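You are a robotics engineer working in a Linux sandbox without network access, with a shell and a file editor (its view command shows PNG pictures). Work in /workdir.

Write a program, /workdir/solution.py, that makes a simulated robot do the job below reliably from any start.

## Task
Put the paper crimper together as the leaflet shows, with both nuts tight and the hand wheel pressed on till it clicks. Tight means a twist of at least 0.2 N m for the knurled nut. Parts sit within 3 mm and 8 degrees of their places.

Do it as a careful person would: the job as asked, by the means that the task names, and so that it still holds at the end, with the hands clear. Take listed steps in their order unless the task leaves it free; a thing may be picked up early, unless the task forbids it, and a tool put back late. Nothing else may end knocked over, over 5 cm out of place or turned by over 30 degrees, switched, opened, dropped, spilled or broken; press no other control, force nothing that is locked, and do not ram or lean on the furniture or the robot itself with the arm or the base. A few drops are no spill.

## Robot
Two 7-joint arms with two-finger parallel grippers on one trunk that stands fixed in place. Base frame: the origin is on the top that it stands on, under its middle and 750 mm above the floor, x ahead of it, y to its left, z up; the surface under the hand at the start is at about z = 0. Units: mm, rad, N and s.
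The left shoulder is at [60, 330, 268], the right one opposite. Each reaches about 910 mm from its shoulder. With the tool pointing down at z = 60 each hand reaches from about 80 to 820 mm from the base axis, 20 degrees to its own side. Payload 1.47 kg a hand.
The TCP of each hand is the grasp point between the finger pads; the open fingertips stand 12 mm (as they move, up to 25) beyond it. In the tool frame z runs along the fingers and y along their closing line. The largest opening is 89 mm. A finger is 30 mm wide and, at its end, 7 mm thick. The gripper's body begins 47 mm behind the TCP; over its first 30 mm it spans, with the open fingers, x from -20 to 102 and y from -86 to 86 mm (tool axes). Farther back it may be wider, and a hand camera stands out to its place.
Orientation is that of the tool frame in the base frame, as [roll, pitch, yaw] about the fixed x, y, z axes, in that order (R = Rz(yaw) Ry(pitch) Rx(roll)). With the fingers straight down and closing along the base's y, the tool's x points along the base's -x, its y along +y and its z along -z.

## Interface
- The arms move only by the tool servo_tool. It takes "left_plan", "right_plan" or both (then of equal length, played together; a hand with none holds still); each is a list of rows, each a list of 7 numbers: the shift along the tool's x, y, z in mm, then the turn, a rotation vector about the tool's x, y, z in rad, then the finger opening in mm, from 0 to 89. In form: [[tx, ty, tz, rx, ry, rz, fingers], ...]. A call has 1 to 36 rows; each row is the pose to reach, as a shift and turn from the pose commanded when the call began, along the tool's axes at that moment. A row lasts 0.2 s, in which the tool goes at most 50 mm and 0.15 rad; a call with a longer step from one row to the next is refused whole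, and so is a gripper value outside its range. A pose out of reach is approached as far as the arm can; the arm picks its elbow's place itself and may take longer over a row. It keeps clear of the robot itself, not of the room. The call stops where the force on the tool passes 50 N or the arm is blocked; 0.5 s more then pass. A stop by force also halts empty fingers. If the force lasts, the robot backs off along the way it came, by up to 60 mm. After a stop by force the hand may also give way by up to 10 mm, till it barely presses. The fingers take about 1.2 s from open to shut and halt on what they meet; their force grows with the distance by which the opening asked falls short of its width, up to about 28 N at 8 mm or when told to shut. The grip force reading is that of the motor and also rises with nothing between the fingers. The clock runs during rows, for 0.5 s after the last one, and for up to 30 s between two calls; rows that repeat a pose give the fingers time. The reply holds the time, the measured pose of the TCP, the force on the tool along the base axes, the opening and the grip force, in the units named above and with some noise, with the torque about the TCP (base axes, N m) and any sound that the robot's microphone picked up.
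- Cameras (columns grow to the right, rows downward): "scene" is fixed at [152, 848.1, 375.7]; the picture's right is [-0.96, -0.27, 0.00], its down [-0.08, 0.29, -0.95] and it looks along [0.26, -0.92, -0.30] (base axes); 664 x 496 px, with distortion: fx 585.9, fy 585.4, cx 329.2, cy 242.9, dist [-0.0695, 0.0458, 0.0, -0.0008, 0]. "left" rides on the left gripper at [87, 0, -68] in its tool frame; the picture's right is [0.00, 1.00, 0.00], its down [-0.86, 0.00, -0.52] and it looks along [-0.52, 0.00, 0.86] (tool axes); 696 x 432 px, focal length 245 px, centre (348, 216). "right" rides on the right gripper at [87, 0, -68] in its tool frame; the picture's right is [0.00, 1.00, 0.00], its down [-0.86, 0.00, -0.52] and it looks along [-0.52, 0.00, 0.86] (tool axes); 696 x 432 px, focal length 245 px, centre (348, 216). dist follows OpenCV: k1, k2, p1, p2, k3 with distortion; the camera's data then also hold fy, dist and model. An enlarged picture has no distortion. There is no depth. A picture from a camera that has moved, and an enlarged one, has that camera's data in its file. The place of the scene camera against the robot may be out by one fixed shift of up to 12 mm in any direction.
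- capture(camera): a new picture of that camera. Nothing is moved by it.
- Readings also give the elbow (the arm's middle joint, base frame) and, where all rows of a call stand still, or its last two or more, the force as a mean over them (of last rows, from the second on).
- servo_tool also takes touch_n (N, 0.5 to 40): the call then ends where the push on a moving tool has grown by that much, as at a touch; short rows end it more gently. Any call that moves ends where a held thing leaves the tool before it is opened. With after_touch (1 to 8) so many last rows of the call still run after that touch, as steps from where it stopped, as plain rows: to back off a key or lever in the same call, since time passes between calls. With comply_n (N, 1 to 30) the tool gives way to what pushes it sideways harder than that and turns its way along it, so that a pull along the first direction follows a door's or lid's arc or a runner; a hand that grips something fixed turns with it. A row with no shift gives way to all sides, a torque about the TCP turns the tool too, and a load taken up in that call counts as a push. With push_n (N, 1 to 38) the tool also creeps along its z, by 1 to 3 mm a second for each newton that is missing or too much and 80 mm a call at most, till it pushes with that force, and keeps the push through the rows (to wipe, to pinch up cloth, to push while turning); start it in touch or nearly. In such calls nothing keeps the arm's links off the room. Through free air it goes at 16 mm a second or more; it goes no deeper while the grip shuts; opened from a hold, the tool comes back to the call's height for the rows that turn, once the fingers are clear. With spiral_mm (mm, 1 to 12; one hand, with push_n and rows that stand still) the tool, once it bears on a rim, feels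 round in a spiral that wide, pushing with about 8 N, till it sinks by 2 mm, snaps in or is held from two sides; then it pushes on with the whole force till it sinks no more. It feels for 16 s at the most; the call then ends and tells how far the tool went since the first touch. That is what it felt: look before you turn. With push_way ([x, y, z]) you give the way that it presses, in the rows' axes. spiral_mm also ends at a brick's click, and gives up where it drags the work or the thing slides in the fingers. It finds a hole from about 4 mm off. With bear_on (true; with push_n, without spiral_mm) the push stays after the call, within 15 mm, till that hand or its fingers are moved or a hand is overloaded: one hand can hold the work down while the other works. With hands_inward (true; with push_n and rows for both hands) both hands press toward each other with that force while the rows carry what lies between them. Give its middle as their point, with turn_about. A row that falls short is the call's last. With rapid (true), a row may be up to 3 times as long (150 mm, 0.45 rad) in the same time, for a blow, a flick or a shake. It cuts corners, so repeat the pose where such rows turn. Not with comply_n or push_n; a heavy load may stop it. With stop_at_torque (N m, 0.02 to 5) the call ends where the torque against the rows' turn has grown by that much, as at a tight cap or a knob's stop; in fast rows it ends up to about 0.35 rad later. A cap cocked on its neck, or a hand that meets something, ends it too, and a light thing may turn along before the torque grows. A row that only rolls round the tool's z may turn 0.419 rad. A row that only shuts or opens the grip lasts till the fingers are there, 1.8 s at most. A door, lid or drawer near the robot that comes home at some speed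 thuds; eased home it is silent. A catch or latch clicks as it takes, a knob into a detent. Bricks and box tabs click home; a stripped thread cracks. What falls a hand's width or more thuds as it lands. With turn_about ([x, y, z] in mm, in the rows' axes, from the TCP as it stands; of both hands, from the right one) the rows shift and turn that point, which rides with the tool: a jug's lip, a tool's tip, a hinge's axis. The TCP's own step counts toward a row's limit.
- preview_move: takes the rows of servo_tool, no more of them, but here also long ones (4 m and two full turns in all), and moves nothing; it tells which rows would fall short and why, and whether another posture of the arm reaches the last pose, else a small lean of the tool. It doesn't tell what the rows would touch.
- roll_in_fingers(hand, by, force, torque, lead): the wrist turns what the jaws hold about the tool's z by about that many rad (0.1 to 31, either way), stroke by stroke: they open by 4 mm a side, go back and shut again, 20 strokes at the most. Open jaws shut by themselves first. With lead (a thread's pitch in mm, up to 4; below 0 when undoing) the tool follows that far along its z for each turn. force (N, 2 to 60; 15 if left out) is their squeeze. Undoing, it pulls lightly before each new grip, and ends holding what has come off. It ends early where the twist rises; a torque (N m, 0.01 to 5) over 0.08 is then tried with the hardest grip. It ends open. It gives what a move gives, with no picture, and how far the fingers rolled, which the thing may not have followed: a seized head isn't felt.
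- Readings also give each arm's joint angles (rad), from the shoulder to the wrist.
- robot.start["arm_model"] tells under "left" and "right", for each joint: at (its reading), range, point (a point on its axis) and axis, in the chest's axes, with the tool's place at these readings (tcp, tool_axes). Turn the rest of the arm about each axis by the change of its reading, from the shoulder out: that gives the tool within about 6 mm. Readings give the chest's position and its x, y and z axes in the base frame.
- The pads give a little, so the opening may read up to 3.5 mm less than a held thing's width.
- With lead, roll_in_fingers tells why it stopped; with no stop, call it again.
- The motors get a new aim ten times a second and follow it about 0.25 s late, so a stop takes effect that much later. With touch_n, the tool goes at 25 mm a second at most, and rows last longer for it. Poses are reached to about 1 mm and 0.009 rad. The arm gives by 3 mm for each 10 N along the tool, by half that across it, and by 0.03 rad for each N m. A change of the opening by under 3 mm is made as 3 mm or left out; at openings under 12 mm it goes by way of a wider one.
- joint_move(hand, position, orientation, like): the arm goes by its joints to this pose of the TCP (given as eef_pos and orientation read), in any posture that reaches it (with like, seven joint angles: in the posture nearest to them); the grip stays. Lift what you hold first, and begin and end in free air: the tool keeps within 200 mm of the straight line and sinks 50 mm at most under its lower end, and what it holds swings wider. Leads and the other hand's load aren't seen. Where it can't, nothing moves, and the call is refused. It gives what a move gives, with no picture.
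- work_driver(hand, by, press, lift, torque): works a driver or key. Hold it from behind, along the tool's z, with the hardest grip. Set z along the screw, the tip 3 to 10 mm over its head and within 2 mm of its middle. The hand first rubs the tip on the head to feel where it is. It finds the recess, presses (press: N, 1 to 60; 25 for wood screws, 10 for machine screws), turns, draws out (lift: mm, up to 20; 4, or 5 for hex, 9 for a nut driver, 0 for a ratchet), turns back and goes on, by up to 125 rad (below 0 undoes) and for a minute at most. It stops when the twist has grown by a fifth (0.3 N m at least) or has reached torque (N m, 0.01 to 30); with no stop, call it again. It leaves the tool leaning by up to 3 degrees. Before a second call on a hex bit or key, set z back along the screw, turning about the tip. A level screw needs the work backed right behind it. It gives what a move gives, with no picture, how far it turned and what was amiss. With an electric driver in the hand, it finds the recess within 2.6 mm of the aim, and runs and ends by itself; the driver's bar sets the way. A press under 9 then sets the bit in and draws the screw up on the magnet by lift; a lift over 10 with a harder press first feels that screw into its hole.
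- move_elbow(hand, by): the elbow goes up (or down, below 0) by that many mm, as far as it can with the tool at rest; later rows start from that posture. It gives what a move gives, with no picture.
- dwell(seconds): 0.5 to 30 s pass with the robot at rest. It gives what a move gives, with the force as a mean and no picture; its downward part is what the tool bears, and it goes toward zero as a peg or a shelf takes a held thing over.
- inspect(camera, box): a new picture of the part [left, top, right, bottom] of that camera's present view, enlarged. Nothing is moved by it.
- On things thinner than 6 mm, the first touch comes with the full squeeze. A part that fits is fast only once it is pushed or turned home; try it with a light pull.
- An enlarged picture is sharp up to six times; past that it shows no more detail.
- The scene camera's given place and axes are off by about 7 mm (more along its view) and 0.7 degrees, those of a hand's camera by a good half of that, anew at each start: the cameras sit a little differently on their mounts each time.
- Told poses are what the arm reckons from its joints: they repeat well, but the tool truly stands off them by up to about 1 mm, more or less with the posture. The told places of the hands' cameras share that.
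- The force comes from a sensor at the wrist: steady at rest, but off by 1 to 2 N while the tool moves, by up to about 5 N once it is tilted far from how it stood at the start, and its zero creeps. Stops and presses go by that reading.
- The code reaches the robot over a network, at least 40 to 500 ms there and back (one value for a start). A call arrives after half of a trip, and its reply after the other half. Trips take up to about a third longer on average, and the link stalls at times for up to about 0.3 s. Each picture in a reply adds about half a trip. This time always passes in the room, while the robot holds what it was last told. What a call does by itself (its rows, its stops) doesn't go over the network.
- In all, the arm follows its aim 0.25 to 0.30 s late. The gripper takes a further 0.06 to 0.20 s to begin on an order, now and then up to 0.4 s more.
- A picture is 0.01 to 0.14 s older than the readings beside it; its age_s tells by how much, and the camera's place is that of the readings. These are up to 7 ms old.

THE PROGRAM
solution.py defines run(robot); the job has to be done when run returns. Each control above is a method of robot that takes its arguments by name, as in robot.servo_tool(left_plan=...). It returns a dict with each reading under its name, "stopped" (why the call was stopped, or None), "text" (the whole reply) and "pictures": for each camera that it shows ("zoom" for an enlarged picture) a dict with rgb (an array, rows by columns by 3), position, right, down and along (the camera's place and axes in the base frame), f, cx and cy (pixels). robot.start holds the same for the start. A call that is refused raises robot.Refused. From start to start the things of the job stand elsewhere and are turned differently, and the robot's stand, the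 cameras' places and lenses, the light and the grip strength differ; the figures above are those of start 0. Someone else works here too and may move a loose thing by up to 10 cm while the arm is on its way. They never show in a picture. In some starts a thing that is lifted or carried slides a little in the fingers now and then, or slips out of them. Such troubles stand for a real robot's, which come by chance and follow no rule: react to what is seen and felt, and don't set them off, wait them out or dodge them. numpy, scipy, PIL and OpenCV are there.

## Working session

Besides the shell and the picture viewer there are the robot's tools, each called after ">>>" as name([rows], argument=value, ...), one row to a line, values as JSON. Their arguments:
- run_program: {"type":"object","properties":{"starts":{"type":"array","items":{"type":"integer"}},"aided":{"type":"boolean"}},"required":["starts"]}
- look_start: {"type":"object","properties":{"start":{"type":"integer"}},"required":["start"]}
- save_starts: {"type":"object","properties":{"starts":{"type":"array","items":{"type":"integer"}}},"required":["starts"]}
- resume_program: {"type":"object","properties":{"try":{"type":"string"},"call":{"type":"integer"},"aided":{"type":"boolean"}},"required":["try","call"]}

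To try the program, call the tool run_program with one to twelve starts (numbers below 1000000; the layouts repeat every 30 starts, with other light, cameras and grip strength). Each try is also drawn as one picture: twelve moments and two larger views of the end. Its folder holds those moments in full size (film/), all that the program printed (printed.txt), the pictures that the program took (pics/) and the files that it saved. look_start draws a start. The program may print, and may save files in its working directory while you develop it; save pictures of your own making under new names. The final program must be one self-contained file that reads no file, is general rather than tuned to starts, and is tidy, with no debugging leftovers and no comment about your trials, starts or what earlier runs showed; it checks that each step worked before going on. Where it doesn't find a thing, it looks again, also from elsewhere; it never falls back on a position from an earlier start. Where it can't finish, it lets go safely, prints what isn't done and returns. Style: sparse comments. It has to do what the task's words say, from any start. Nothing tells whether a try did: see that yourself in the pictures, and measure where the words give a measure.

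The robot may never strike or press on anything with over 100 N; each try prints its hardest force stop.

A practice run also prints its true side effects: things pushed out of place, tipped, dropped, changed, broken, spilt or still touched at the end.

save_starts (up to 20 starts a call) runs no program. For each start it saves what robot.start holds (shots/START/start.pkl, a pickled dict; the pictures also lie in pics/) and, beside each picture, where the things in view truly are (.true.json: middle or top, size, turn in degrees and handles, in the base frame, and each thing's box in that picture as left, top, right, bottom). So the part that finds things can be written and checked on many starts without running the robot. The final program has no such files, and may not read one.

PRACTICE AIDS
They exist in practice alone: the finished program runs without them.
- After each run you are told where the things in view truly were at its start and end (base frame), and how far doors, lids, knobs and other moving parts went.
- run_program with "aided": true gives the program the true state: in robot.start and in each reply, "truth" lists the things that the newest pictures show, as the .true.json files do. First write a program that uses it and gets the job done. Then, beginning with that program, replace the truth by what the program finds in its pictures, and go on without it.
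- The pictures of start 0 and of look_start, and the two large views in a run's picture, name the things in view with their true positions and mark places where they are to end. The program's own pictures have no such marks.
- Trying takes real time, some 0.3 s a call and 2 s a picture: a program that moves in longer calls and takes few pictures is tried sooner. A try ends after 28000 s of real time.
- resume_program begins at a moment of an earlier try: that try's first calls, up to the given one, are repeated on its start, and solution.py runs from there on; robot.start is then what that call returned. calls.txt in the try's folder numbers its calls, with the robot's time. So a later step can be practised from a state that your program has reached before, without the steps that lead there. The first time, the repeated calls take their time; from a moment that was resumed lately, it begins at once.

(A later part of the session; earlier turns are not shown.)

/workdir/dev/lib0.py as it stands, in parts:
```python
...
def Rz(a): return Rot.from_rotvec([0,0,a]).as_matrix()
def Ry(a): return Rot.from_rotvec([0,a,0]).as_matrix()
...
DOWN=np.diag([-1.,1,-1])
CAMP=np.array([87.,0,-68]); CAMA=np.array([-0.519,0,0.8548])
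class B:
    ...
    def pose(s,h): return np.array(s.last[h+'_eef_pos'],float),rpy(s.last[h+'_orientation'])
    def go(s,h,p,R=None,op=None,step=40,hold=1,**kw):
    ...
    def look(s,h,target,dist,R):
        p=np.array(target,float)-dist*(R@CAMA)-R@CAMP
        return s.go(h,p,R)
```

```bash
cd /workdir; ls -R runs/004_start0; cat runs/004_start0/calls.txt; cat runs/004_start0/printed.txt | head -40
```

```text
runs/004_start0:
calls.txt
film
film.png
pics
printed.txt
solution.py

runs/004_start0/film:
00_0s.png
01_0s.png
02_0s.png
03_0s.png
04_0s.png
05_0s.png
06_3s.png
07_3s.png
08_3s.png
09_3s.png
10_3s.png
11_3s.png

runs/004_start0/pics:
000_left.json
000_left.png
000_right.json
000_right.png
000_scene.json
000_scene.png
001_zoom.json
001_zoom.png
003_left.json
003_left.png
004_zoom.json
004_zoom.png
005_zoom.json
005_zoom.png
006_zoom.json
006_zoom.png
007_zoom.json
007_zoom.png
008_zoom.json
008_zoom.png
1 0.1 s inspect
2 1.8 s servo_tool
3 1.9 s capture
4 2.1 s inspect
5 2.3 s inspect
6 2.5 s inspect
7 2.7 s inspect
8 2.9 s inspect
1.68 times; it has an f, cx and cy of its own 1.4805700778961182
{'position': array([152. , 848.1, 375.7]), 'right': array([-0.9622, -0.2723,  0.    ]), 'down': array([-0.0821,  0.2902, -0.9534]), 'along': array([ 0.2597, -0.9174, -0.3016]), 'f': 985.9, 'cx': 587.9, 'cy': 228.1, 'age_s': 0.04, 'rgb': (498, 664, 3)}
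time_s: 1.8
left_eef_pos: [430.1, 179.7, 260.2]
left_orientation: [-3.14, 0.348, -2.789]
left_ft_force: [-0.4, 0.1, 0.1]
left_torque: [-0.05, -0.04, -0.03]
left_opening: 88.8
left_grip_force: 0.1
left_joint angles: [0.511, -0.431, -0.003, 2.445, -0.332, 0.92, -2.107]
left_elbow: [-5.0, 367.0, 555.8]
right_eef_pos: [368.1, -281.6, 337.0]
right_orientation: [3.136, 0.0, 3.136]
right_ft_force: [0.1, -0.1, -0.2]
right_torque: [0.01, 0.01, 0.0]
right_opening: 88.8
right_grip_force: 0.0
right_joint angles: [1.243, -0.845, -0.689, 2.211, -0.494, 1.634, -2.431]
right_elbow: [30.2, -522.9, 493.2]
left joints allow a turn about the tool's z of: [1.047, -6.109]
chest position: [0.0, 0.1, 267.9]
chest axes: [[1.0, 0.0001, 0.0], [-0.0001, 1.0, 0.0], [0.0, 0.0, 1.0]] dict_keys(['stopped', 'text', 'time_s', 'left_eef_pos', 'left_orientation', 'left_ft_force', 'left_torque', 'left_opening', 'left_grip_force', 'left_joint angles', 'left_elbow', 'right_eef_pos', 'right_orientation', 'right_ft_force', 'right_torque', 'right_opening', 'right_grip_force', 'right_joint angles', 'right_elbow', "left joints allow a turn about the tool's z of", 'chest position', 'chest axes', 'pictures']) dict_keys([]) 4.0428314208984375
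taken 5.161315202713013
2.16 times; it has an f, cx and cy of its own 5.918241500854492
{'position': array([330.8, 144.7, 293.9]), 'right': array([-3.436e-01,  9.392e-01, -4.000e-04]), 'down': array([0.5891, 0.2158, 0.7788]), 'along': array([ 0.7314,  0.2673, -0.6274]), 'f': 529.2, 'cx': 343.7, 'cy': 337.0, 'age_s': 0.02, 'rgb': (432, 696, 3)}
2.70 times; it has an f, cx and cy of its own 6.608837366104126
{'position': array([330.8, 144.8, 293.9]), 'right': array([-3.435e-01,  9.392e-01, -3.000e-04]), 'down': array([0.5892, 0.2158, 0.7787]), 'along': array([ 0.7313,  0.2673, -0.6274]), 'f': 661.5, 'cx': 626.1, 'cy': 475.2, 'age_s': 0.033, 'rgb': (432, 696, 3)}
2.70 times; it has an f, cx and cy of its own 7.4504265785217285
{'position': array([330.8, 144.8, 293.9]), 'right': array([-3.435e-01,  9.392e-01, -4.000e-04]), 'down': array([0.5892, 0.2158, 0.7787]), 'along': array([ 0.7313,  0.2673, -0.6275]), 'f': 661.5, 'cx': 59.1, 'cy': 475.2, 'age_s': 0.03, 'rgb': (432, 696, 3)}
2.70 times; it has an f, cx and cy of its own 8.188133239746094
{'position': array([330.8, 144.8, 293.9]), 'right': array([-3.435e-01,  9.392e-01, -4.000e-04]), 'down': array([0.5892, 0.2158, 0.7786]), 'along': array([ 0.7313,  0.2673, -0.6275]), 'f': 661.5, 'cx': 626.1, 'cy': 124.2, 'age_s': 0.024, 'rgb': (432, 696, 3)}
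2.70 times; it has an f, cx and cy of its own 8.946632146835327
{'position': array([330.8, 144.7, 293.9]), 'right': array([-3.435e-01,  9.392e-01, -4.000e-04]), 'down': array([0.5892, 0.2158, 0.7786]), 'along': array([ 0.7313,  0.2672, -0.6275]), 'f': 661.5, 'cx': 59.1, 'cy': 124.2, 'age_s': 0.027, 'rgb': (432, 696, 3)}
```

View /workdir/runs/004_start0/pics/003_left.png

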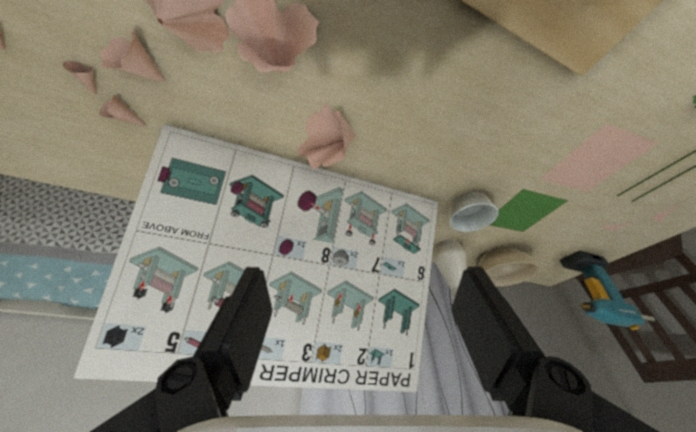

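View /workdir/runs/004_start0/pics/004_zoom.png

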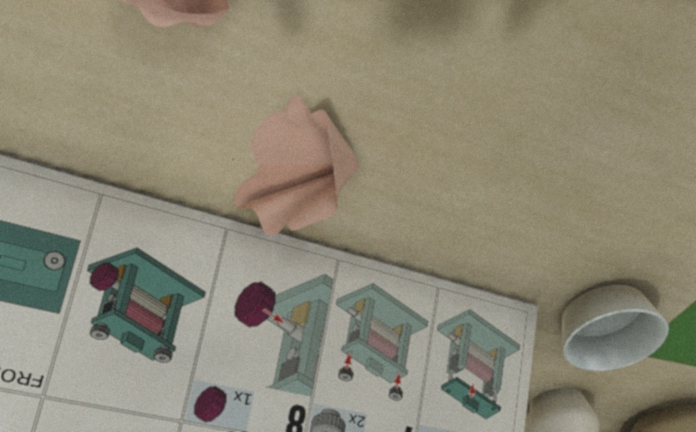

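```bash
cd /workdir; cat >> dev/lib0.py <<'E'
    def cam(s,h):
        p,R=s.pose(h); return p+R@CAMP, R@np.array([0,1,0.]), R@np.array([-0.8548,0,-0.519]), R@CAMA
    def zoom(s,h,pt,mm,name=None):
        c,r,d,a=s.cam(h); v=np.array(pt,float)-c; z=v@a
        u,w=348+245*(v@r)/z,216+245*(v@d)/z
        hh=max(36,245*mm/z); hw=hh*696/432
        u=np.clip(u,hw,696-hw); w=np.clip(w,hh,432-hh)
        P=s.r.inspect(camera=h,box=[int(u-hw),int(w-hh),int(u+hw),int(w+hh)])['pictures']['zoom']
        if name: pickle.dump(P,open(name+'.pkl','wb'))
        return P
E
cat > dev/e1.py <<'E'
def run(robot):
    b=B(robot)
    R=Ry(-0.45)@DOWN
    up=np.array([0.59,0,0.81]); c=np.array([668,180,133.])
    for row,dz in enumerate((55,-80)):
        for col in range(5):
            t=c+up*dz+np.array([0,(2-col)*81,0])
            if col in(0,2,4) or True: b.look('left',t+up*15,260,R)
            b.zoom('left',t,70,f'leaf{row}{col}')
E
cat dev/lib0.py dev/e1.py > solution.py
```

```text
(no output)
```

>>> run_program(starts=[2])

```text
start 2: the program ran to its end; ended at 18 s after 20 calls; force stops 0; side effects: none; picture: runs/005_start2/film.png
truly, at the start (base frame, mm): crimper frame middle [225.0, -3.0, 70.0], turned 98.0 degrees; bearing block middle [335.0, -212.0, 22.0], turned 141.0 degrees; pressure block middle [292.0, -144.0, 22.0], turned -64.0 degrees; bearing block middle [358.0, -419.0, 22.0], turned 160.0 degrees; pressure block middle [285.0, -375.0, 22.0], turned -149.0 degrees; drive roller middle [184.0, 304.0, 23.0], turned 179.0 degrees; top roller middle [274.0, 313.0, 23.0], turned 179.0 degrees; bridge plate middle [189.0, -227.0, 23.0], turned 160.0 degrees; knurled nut middle [186.0, -371.0, 19.0], turned -8.0 degrees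; knurled nut middle [189.0, -420.0, 19.0], turned 166.0 degrees; hand wheel middle [293.0, 190.0, 22.0], turned -19.0 degrees; glue nozzle middle [480.0, -345.0, 169.0], turned to 120.0 degrees (shut 0.0, open 120.0); glue bottle collar middle [480.0, -345.0, 150.0], turned -128.0 degrees; wide three-petal cone middle [432.0, 96.0, 18.0], its own corners [[397.0, 130.0, 16.0], [405.0, 57.0, 9.0], [423.0, 57.0, 30.0], [458.0, 102.0, 3.0]], 49% lying open; leaflet middle [668.0, 180.0, 133.0], turned -90.0 degrees; narrow three-petal cone middle [429.0, 14.0, 27.0], its own corners [[403.0, 43.0, 2.0], [417.0, -24.0, 2.0], [454.0, -14.0, 2.0], [460.0, 41.0, 1.0]], 67% lying open
truly, at the end (base frame, mm): crimper frame middle [225.0, -3.0, 70.0], turned 98.0 degrees; bearing block middle [335.0, -212.0, 22.0], turned 141.0 degrees; pressure block middle [292.0, -144.0, 22.0], turned -64.0 degrees; bearing block middle [358.0, -419.0, 22.0], turned 160.0 degrees; pressure block middle [285.0, -375.0, 22.0], turned -149.0 degrees; drive roller middle [184.0, 304.0, 23.0], turned 179.0 degrees; top roller middle [274.0, 313.0, 23.0], turned 179.0 degrees; bridge plate middle [189.0, -227.0, 23.0], turned 160.0 degrees; knurled nut middle [186.0, -371.0, 19.0], turned -8.0 degrees; knurled nut middle [189.0, -420.0, 19.0], turned 166.0 degrees; hand wheel middle [293.0, 190.0, 22.0], turned -19.0 degrees; wide two-petal cone middle [496.0, -36.0, 11.0], its own corners [[466.0, -28.0, 23.0], [486.0, -63.0, 1.0], [497.0, -70.0, 15.0], [514.0, -21.0, 4.0]], 47% lying open; narrow three-petal cone middle [429.0, 14.0, 27.0], its own corners [[403.0, 43.0, 2.0], [417.0, -24.0, 2.0], [454.0, -14.0, 2.0], [460.0, 41.0, 1.0]], 67% lying open; glue nozzle middle [480.0, -345.0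, 169.0], turned to 120.0 degrees (shut 0.0, open 120.0); wide three-petal cone middle [432.0, 96.0, 18.0], its own corners [[397.0, 130.0, 16.0], [405.0, 57.0, 9.0], [423.0, 57.0, 30.0], [458.0, 102.0, 3.0]], 49% lying open; narrow two-petal cone middle [572.0, -69.0, 7.0], its own corners [[547.0, -74.0, 15.0], [546.0, -75.0, 9.0], [571.0, -95.0, 11.0], [585.0, -55.0, 4.0]], 100% lying open
truly, parts that move: glue nozzle turns from 0 (shut) to 120 (open) degrees: 120 at the start, 120 to 120 on the way, 120 at the end
```

```bash
cd /workdir; ls runs/005_start2 . ; python3 - <<'E'
import pickle,numpy as np,cv2,glob
for row in range(2):
    ims=[pickle.load(open(glob.glob(f'runs/005_start2/**/leaf{row}{c}.pkl',recursive=True)[0],'rb'))['rgb'][::-1,::-1][:,200:500] for c in range(5)]
    cv2.imwrite(f'pics/leaf{row}.png',np.hstack(ims)[:,:,::-1])
E
```

```text
.:
dev
pics
runs
shots
solution.py
start0
tab.py
truth.pkl

runs/005_start2:
calls.txt
film
film.png
leaf00.pkl
leaf01.pkl
leaf02.pkl
leaf03.pkl
leaf04.pkl
leaf10.pkl
leaf11.pkl
leaf12.pkl
leaf13.pkl
leaf14.pkl
pics
printed.txt
solution.py
```

View /workdir/pics/leaf0.png

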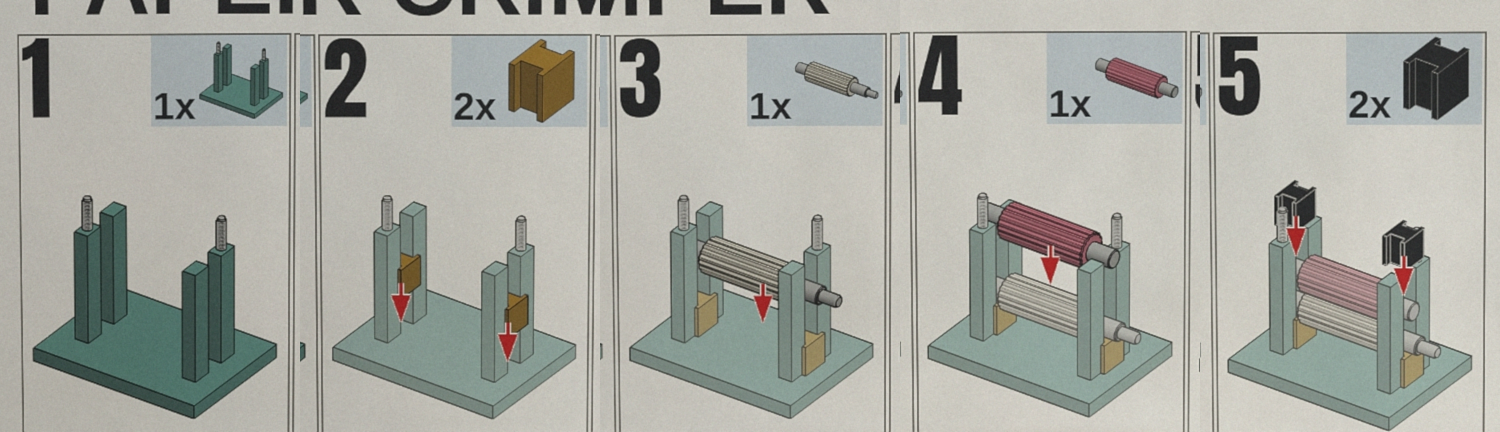

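View /workdir/pics/leaf1.png

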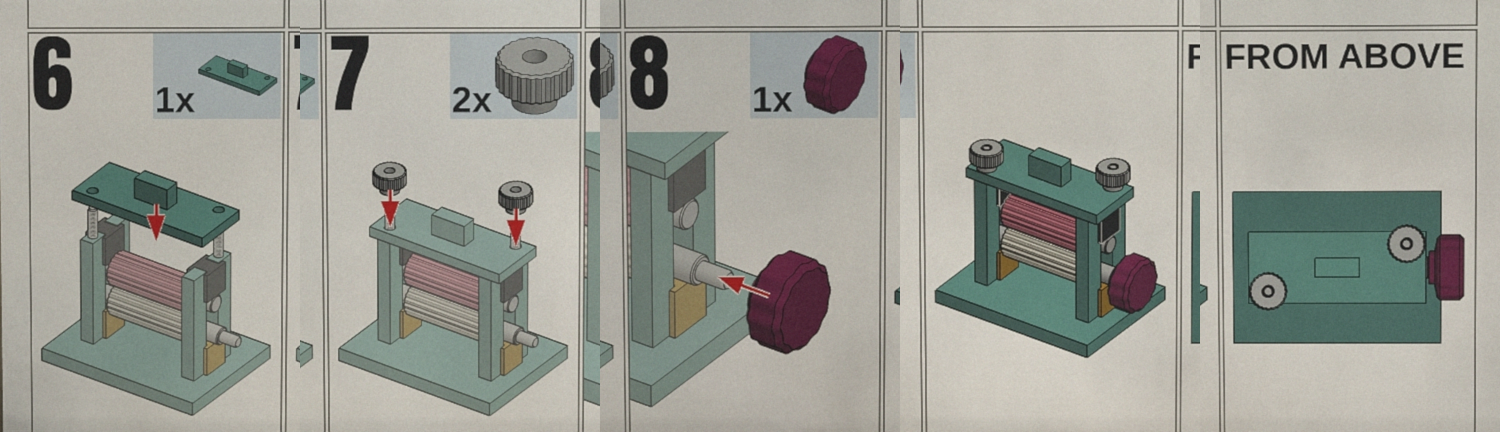

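```bash
cd /workdir; cat > dev/e1.py <<'E'
def run(robot):
    b=B(robot)
    print(robot.start.get('truth'))
    def lk(h,t,dist,yaw,pitch,mm,name):
        R=Rz(yaw)@Ry(pitch)@DOWN
        r=b.look(h,t,dist,R)
        print(name,r['stopped'],b.pose(h)[0])
        b.zoom(h,t,mm,name)
    b.go('left',[330,300,300],DOWN)
    lk('right',[259,-33,110],230,0.0,0.545,75,'fr_top')
    lk('right',[259,-33,70],270,0.0,-0.2,85,'fr_a')
    lk('right',[259,-33,70],270,1.3,-0.3,85,'fr_b')
    lk('right',[284,-110,13],250,0.0,0.3,20,'bb_lying')
    lk('right',[303,-317,22],160,0.0,0.545,22,'bb_top')
    lk('right',[303,-317,22],160,0.0,0.0,22,'bb_side')
    lk('right',[285,-253,22],160,0.0,0.545,22,'pb_top')
    lk('right',[285,-253,22],160,0.0,0.0,22,'pb_side')
    lk('right',[326,-225,19],160,0.0,0.545,22,'nut_top')
    lk('right',[326,-225,19],160,0.0,-0.3,22,'nut_side')
    lk('right',[417,-299,10],160,0.0,-0.1,22,'nut_inv')
    lk('right',[188,-277,23],200,0.0,0.545,50,'br_top')
    lk('right',[188,-277,23],200,1.57,0,50,'br_side')
    b.go('right',[330,-300,300],DOWN)
    lk('left',[315,158,22],160,0.0,0.545,30,'hw_top')
    lk('left',[315,158,22],160,0.0,-0.3,30,'hw_side')
    lk('left',[283,299,23],200,0.0,0.545,50,'tr_top')
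    lk('left',[193,291,23],200,0.0,0.545,50,'dr_top')
    lk('left',[283,299,23],200,0.0,-0.3,50,'tr_side')
    lk('left',[240,299,23],250,-1.2,-0.2,60,'r_end')
E
cat dev/lib0.py dev/e1.py > solution.py
cat > dev/mont.py <<'E'
import sys,pickle,numpy as np,cv2,glob
def load(f):
    if f.endswith('.pkl'): return pickle.load(open(f,'rb'))['rgb'][:,:,::-1].copy()
    return cv2.imread(f)
out,nc,sc=sys.argv[1],int(sys.argv[2]),float(sys.argv[3])
ims=[]
for f in sys.argv[4:]:
    im=load(f); im=cv2.resize(im,(int(696*sc),int(432*sc)),interpolation=cv2.INTER_AREA)
    cv2.putText(im,f.split('/')[-1],(3,12),0,0.45,(0,255,255),1); ims.append(im)
while len(ims)%nc: ims.append(ims[0]*0)
cv2.imwrite(out,np.vstack([np.hstack(ims[i:i+nc]) for i in range(0,len(ims),nc)]))
E
```

```text
(no output)
```

>>> run_program(starts=[0], aided=true)

```text
start 0: the program ran to its end; ended at 47 s after 40 calls; force stops 0; side effects: none; picture: runs/006_start0/film.png
truly, at the start (base frame, mm): crimper frame middle [259.0, -33.0, 70.0], turned -172.0 degrees; bearing block middle [284.0, -110.0, 13.0], turned -12.0 degrees; pressure block middle [285.0, -253.0, 22.0], turned -172.0 degrees; bearing block middle [303.0, -317.0, 22.0], turned -120.0 degrees; pressure block middle [214.0, -420.0, 22.0], turned -132.0 degrees; drive roller middle [193.0, 291.0, 23.0], turned 178.0 degrees; top roller middle [283.0, 299.0, 23.0], turned 178.0 degrees; bridge plate middle [188.0, -277.0, 23.0], turned -97.0 degrees; knurled nut middle [417.0, -299.0, 10.0], turned -124.0 degrees; knurled nut middle [326.0, -225.0, 19.0], turned -115.0 degrees; hand wheel middle [315.0, 158.0, 22.0], turned 60.0 degrees; glue nozzle middle [480.0, -345.0, 169.0], turned to 120.0 degrees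 (shut 0.0, open 120.0); glue bottle collar middle [480.0, -345.0, 150.0], turned -128.0 degrees; wide three-petal cone middle [432.0, 96.0, 18.0], its own corners [[397.0, 130.0, 16.0], [405.0, 57.0, 9.0], [423.0, 57.0, 30.0], [458.0, 102.0, 3.0]], 49% lying open; narrow three-petal cone middle [429.0, 14.0, 27.0], its own corners [[403.0, 43.0, 2.0], [417.0, -24.0, 2.0], [454.0, -14.0, 2.0], [460.0, 41.0, 1.0]], 67% lying open; glue bottle middle [480.0, -345.0, 78.0], turned -128.0 degrees
truly, at the end (base frame, mm): crimper frame middle [259.0, -33.0, 70.0], turned -172.0 degrees; bearing block middle [284.0, -110.0, 13.0], turned -12.0 degrees; pressure block middle [285.0, -253.0, 22.0], turned -172.0 degrees; bearing block middle [303.0, -317.0, 22.0], turned -120.0 degrees; pressure block middle [214.0, -420.0, 22.0], turned -132.0 degrees; drive roller middle [193.0, 291.0, 23.0], turned 178.0 degrees; top roller middle [283.0, 299.0, 23.0], turned 178.0 degrees; bridge plate middle [188.0, -277.0, 23.0], turned -97.0 degrees; knurled nut middle [417.0, -299.0, 10.0], turned -124.0 degrees; knurled nut middle [326.0, -225.0, 19.0], turned -115.0 degrees; hand wheel middle [315.0, 158.0, 22.0], turned 60.0 degrees; parts board middle [235.0, 266.0, 10.0], turned -92.0 degrees; glue nozzle middle [480.0, -345.0, 169.0], turned to 120.0 degrees (shut 0.0, open 120.0); glue bottle collar middle [480.0, -345.0, 150.0], turned -128.0 degrees; glue bottle middle [480.0, -345.0, 78.0], turned -128.0 degrees; wide three-petal cone middle [432.0, 96.0, 18.0], its own corners [[397.0, 130.0, 16.0], [405.0, 57.0, 9.0], [423.0, 57.0, 30.0], [458.0, 102.0, 3.0]], 49% lying open
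truly, parts that move: glue nozzle turns from 0 (shut) to 120 (open) degrees: 120 at the start, 120 to 120 on the way, 120 at the end
0, 291.0, 23.0], 'size': [29.0, 29.0, 142.0], 'yaw': 178.0, 'tilt': 90, 'foot_top_z': [8.0, 39.0]}, {'name': 'top roller', 'centre': [283.0, 299.0, 23.0], 'size': [29.0, 29.0, 120.0], 'yaw': 178.0, 'tilt': 90, 'foot_top_z': [8.0, 39.0]}, {'name': 'bridge plate', 'centre': [188.0, -277.0, 23.0], 'size': [128.0, 52.0, 28.0], 'yaw': -97.0, 'tilt': 0, 'foot_top_z': [9.0, 37.0]}, {'name': 'knurled nut', 'centre': [417.0, -299.0, 10.0], 'size': [27.0, 27.0, 19.0], 'yaw': -124.0, 'tilt': 180, 'foot_top_z': [0.0, 19.0]}, {'name': 'knurled nut', 'centre': [326.0, -225.0, 19.0], 'size': [27.0, 27.0, 19.0], 'yaw': -115.0, 'tilt': 0, 'foot_top_z': [9.0, 28.0]}, {'name': 'hand wheel', 'centre': [315.0, 158.0, 22.0], 'size': [46.0, 46.0, 25.0], 'yaw': 60.0, 'tilt': 0, 'foot_top_z': [9.0, 34.0]}, {'name': 'glue nozzle', 'centre': [480.0, -345.0, 169.0], 'moves': 'turns', 'axis': [0.0, 0.0, 1.0], 'pivot': [480.0, -345.0, 158.0], 'now': 120.0, 'shut_open': [0.0, 120.0]}, {'name': 'glue bottle collar', 'centre': [480.0, -345.0, 150.0], 'size': [29.0, 28.0, 16.0], 'yaw': -128.0, 'tilt': 0, 'foot_top_z': [142.0, 158.0]}, {'name': 'wide three-petal cone', 'centre': [432.0, 96.0, 18.0], 'corners': [[458.0, 102.0, 4.0], [397.0, 130.0, 16.0], [396.0, 75.0, 0.0], [418.0, 53.0, 26.0]], 'top_z': 67.0, 'own_corners': [[397.0, 130.0, 16.0], [405.0, 57.0, 9.0], [423.0, 57.0, 30.0], [458.0, 102.0, 3.0]], 'lies_open': 0.49}, {'name': 'narrow three-petal cone', 'centre': [429.0, 14.0, 27.0], 'corners': [[467.0, 22.0, 3.0], [441.0, 49.0, 0.0], [390.0, 26.0, 1.0], [438.0, -27.0, 1.0]], 'top_z': 58.0, 'own_corners': [[403.0, 43.0, 2.0], [417.0, -24.0, 2.0], [454.0, -14.0, 2.0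], [460.0, 41.0, 1.0]], 'lies_open': 0.67}, {'name': 'glue bottle', 'centre': [480.0, -345.0, 78.0], 'size': [61.0, 41.0, 155.0], 'yaw': -128.0, 'tilt': 0, 'foot_top_z': [0.0, 155.0]}]
fr_top None [297.7 -32.6 236. ]
fr_a None [174.7 -33.2 220. ]
fr_b None [ 232.1 -128.8  209.6]
bb_lying None [ 286.6 -110.2  165.7]
bb_top None [ 341.8 -317.1   77.9]
bb_side None [ 307.4 -316.8   90.7]
pb_top None [ 324.1 -252.9   79.4]
pb_side None [ 288.7 -252.6   90.7]
nut_top None [ 365.5 -225.3   76. ]
nut_side None [ 308.6 -225.4   85.2]
nut_inv None [ 415.  -299.2   79.3]
br_top None [ 226.7 -276.2  120.3]
br_side None [ 193.7 -290.   125.1]
hw_top None [354.3 158.1  78.6]
hw_side None [298.3 158.   89.3]
tr_top None [322.6 298.4 120. ]
dr_top None [231.7 291.8 119.7]
tr_side None [234.9 296.2 117.7]
r_end None [234.9 296.2 117.8]
```

```bash
cd /workdir/runs/006_start0; python3 ../../dev/mont.py ../../pics/m1.png 2 1 fr_top.pkl fr_a.pkl fr_b.pkl br_top.pkl br_side.pkl bb_lying.pkl;  python3 ../../dev/mont.py ../../pics/m2.png 3 0.7 bb_top.pkl bb_side.pkl pb_top.pkl pb_side.pkl nut_top.pkl nut_side.pkl nut_inv.pkl hw_top.pkl hw_side.pkl; python3 ../../dev/mont.py ../../pics/m3.png 2 1 tr_top.pkl dr_top.pkl tr_side.pkl r_end.pkl
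```

```text
(no output)
```

View /workdir/pics/m1.png

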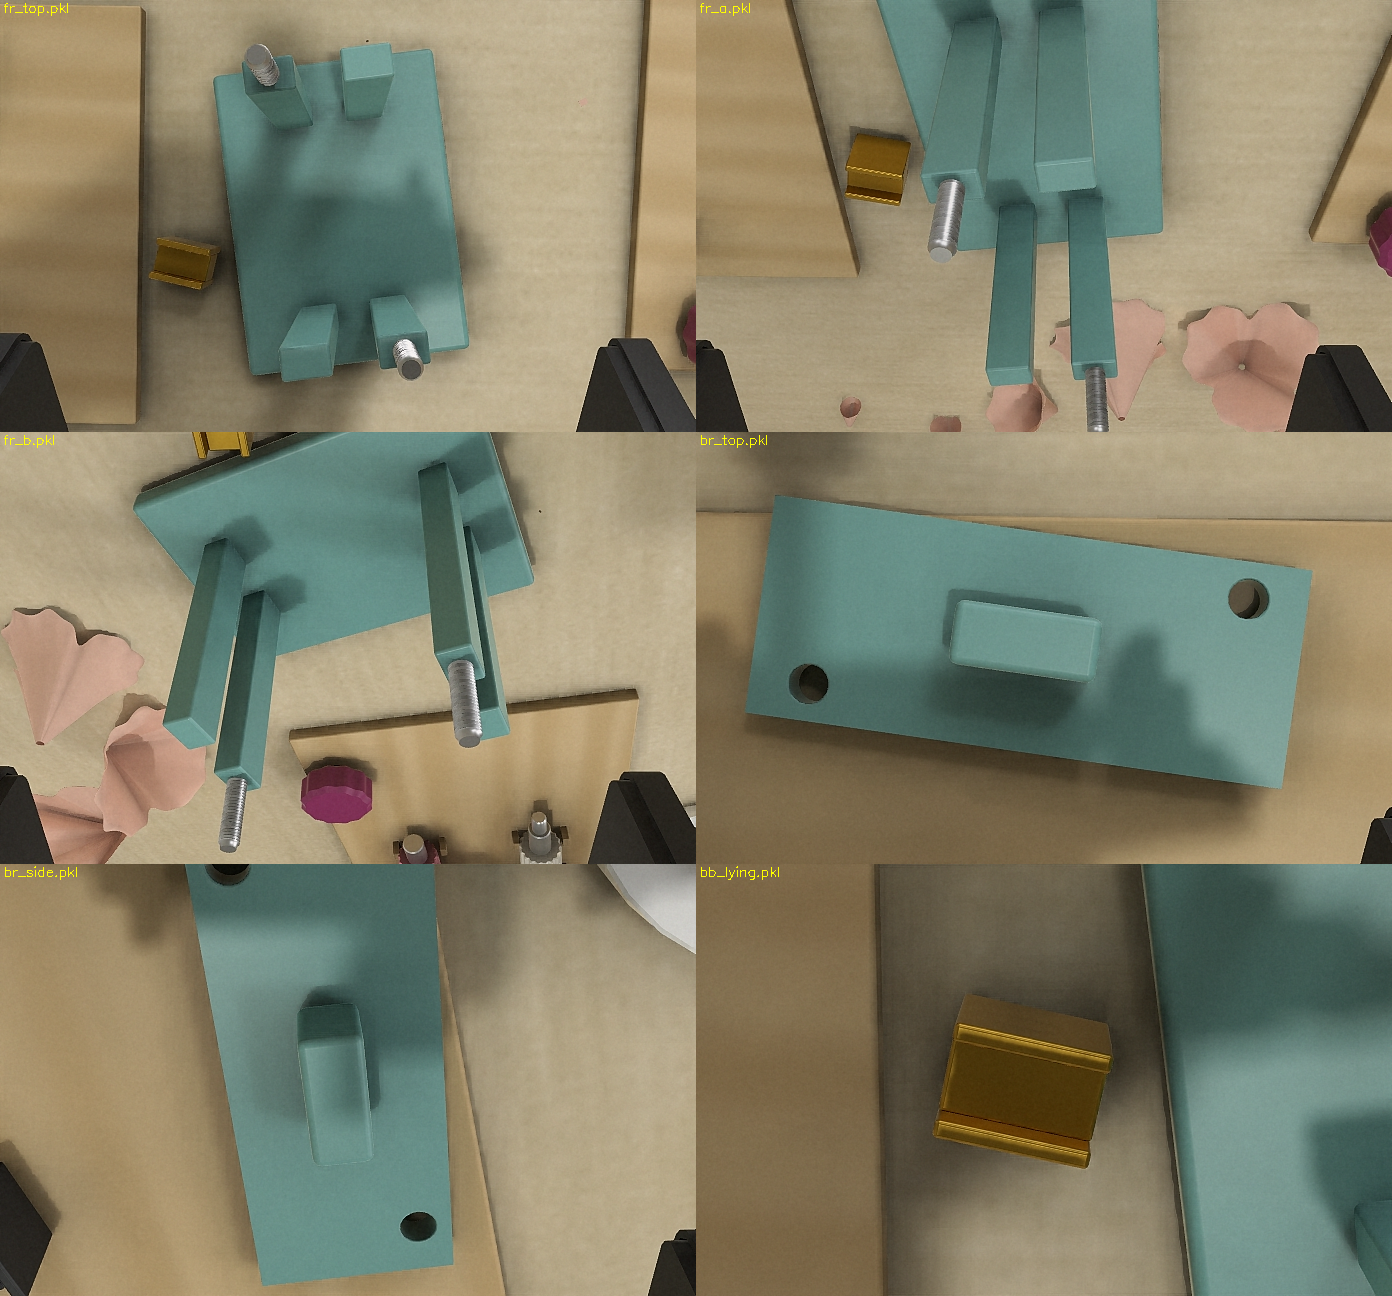

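View /workdir/pics/m2.png

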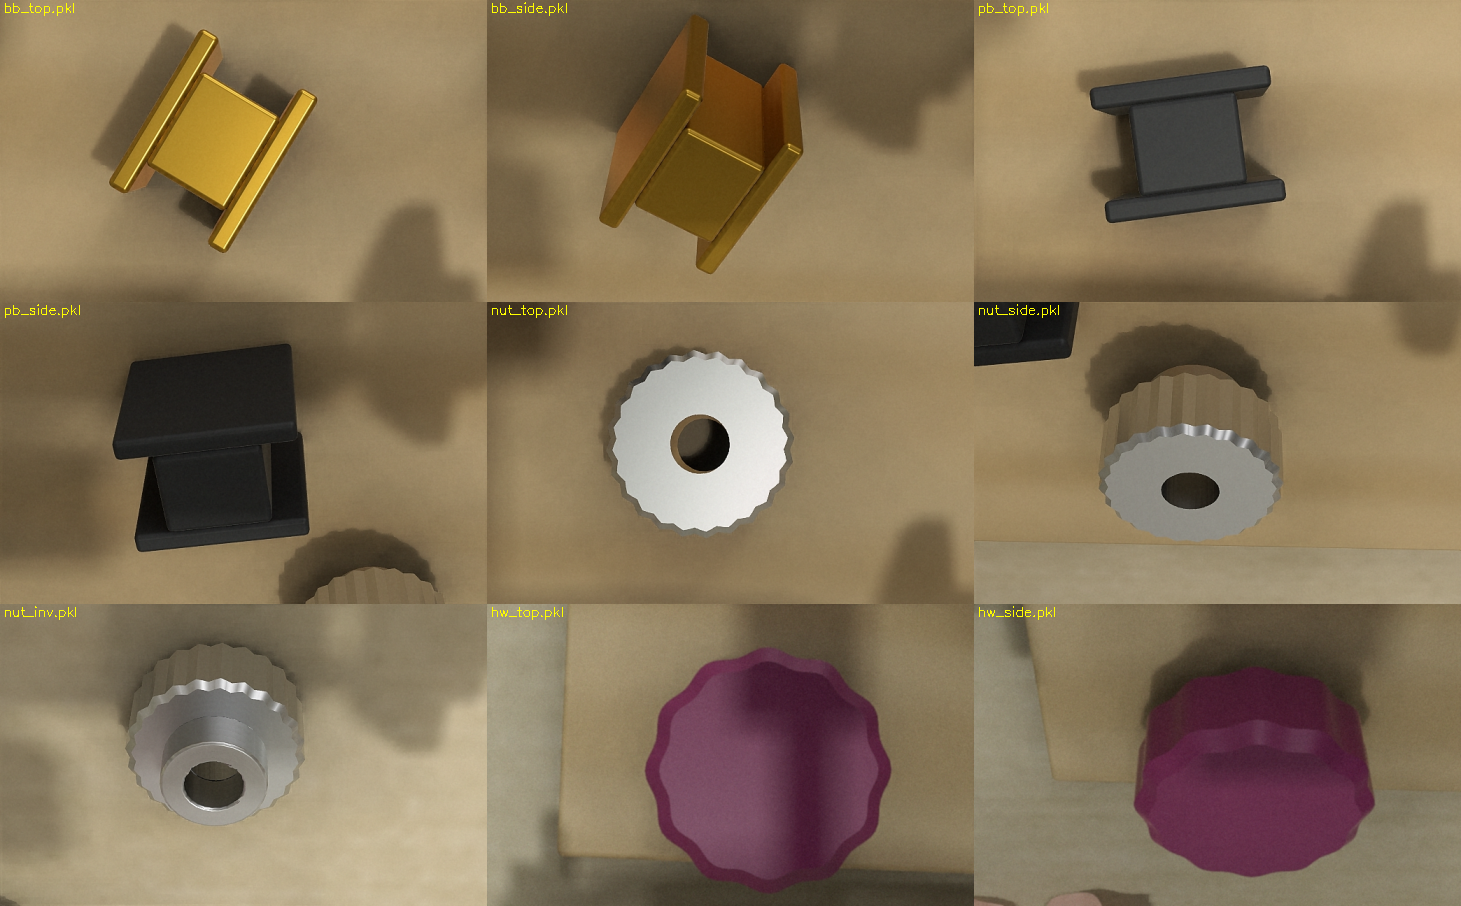

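View /workdir/pics/m3.png

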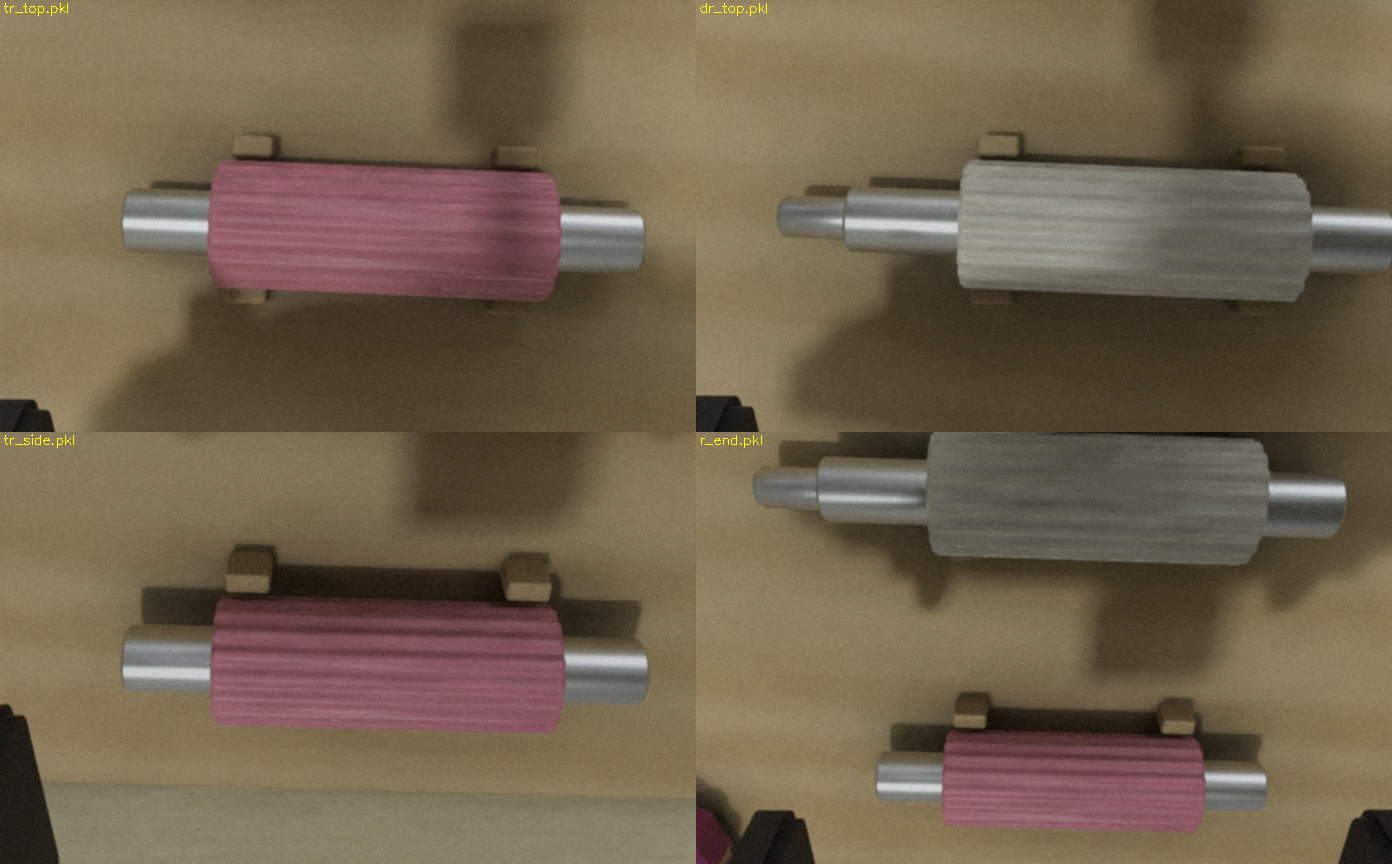

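```bash
cd /workdir; python3 - <<'E'
import pickle,numpy as np,cv2
for nm,cam,box in(('a','scene',(250,130,560,470)),('b','right',(100,0,600,260))):
    ims=[]
    for s in range(30):
        im=pickle.load(open(f'shots/{s}/start.pkl','rb'))['pictures'][cam]['rgb'][box[1]:box[3],box[0]:box[2],::-1].copy()
        im=cv2.resize(im,None,fx=.6,fy=.6,interpolation=cv2.INTER_AREA)
        cv2.putText(im,str(s),(3,12),0,0.45,(0,255,255),1); ims.append(im)
    nc=10 if cam=='scene' else 5
    cv2.imwrite(f'pics/all_{nm}.png',np.vstack([np.hstack(ims[i:i+nc]) for i in range(0,30,nc)]))
for s in range(0,30,3):
    d=pickle.load(open(f'shots/{s}/start.pkl','rb'))
    print(s,d['left_eef_pos'],d['right_eef_pos'],d['chest position'],d['pictures']['left']['f'],d['pictures']['right']['f'],d['pictures']['scene']['position'],d['arm_model']['left']['point'][0])
E
ls -la --time-style=full-iso runs/006_start0/pics | sed -n '4p;$p'; ls -la --time-style=full-iso runs/006_start0/*.pkl | sort -k7 | sed -n '1p;$p'
```

```text
0 [387.5, 60.4, 290.2] [368.1, -281.6, 337.0] [0.0, 0.1, 267.9] 245.0 245.0 [152.  848.1 375.7] [60.0, 330.0, 0.0]
3 [380.0, 94.8, 358.7] [417.7, -332.7, 270.2] [0.1, 0.1, 267.9] 245.0 245.0 [ 45.5 811.2 524.4] [60.0, 330.0, 0.0]
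6 [461.9, 33.4, 236.0] [381.4, -373.5, 291.3] [-0.0, -0.1, 267.8] 245.0 245.0 [172.1 724.3 687.9] [60.0, 330.0, 0.0]
9 [387.9, 52.7, 298.4] [337.5, -198.3, 350.2] [-0.1, -0.0, 267.9] 245.0 245.0 [  51.7 -851.1  381.8] [60.0, 330.0, 0.0]
12 [615.9, 101.0, 276.6] [386.6, -254.5, 314.7] [0.1, 0.1, 268.0] 245.0 245.0 [ 136.   -47.9 1080.3] [60.0, 330.0, 0.0]
15 [462.4, 18.7, 333.5] [420.7, -303.6, 287.2] [-0.1, -0.1, 268.1] 245.0 245.0 [  93.4 -212.5 1067.5] [60.0, 330.0, 0.0]
18 [367.5, 134.9, 320.0] [422.0, -190.0, 272.7] [-0.0, -0.0, 268.0] 245.0 245.0 [129.8 732.2 675.6] [60.0, 330.0, 0.0]
21 [387.2, 59.2, 324.5] [421.3, -327.8, 266.1] [-0.0, 0.1, 268.0] 245.0 245.0 [-86.2   6.3 771.7] [60.0, 330.0, 0.0]
24 [518.7, 78.5, 352.2] [363.3, -286.8, 361.1] [-0.1, -0.1, 268.0] 245.0 245.0 [ -82.7 -506.7  918. ] [60.0, 330.0, 0.0]
27 [387.6, 53.9, 279.3] [415.8, -273.5, 357.5] [0.2, 0.1, 268.1] 245.0 245.0 [100.7 701.8 732. ] [60.0, 330.0, 0.0]
-rw-r--r-- 1 agent agent    190 1970-01-01 00:00:00.000000000 +0000 000_left.json
-rw-r--r-- 1 agent agent 443748 1970-01-01 00:00:00.000000000 +0000 047_zoom.png
-rw-r--r-- 1 agent agent 902536 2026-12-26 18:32:31.768196005 +0000 runs/006_start0/fr_top.pkl
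-rw-r--r-- 1 agent agent 902536 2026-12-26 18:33:35.119432879 +0000 runs/006_start0/r_end.pkl
```

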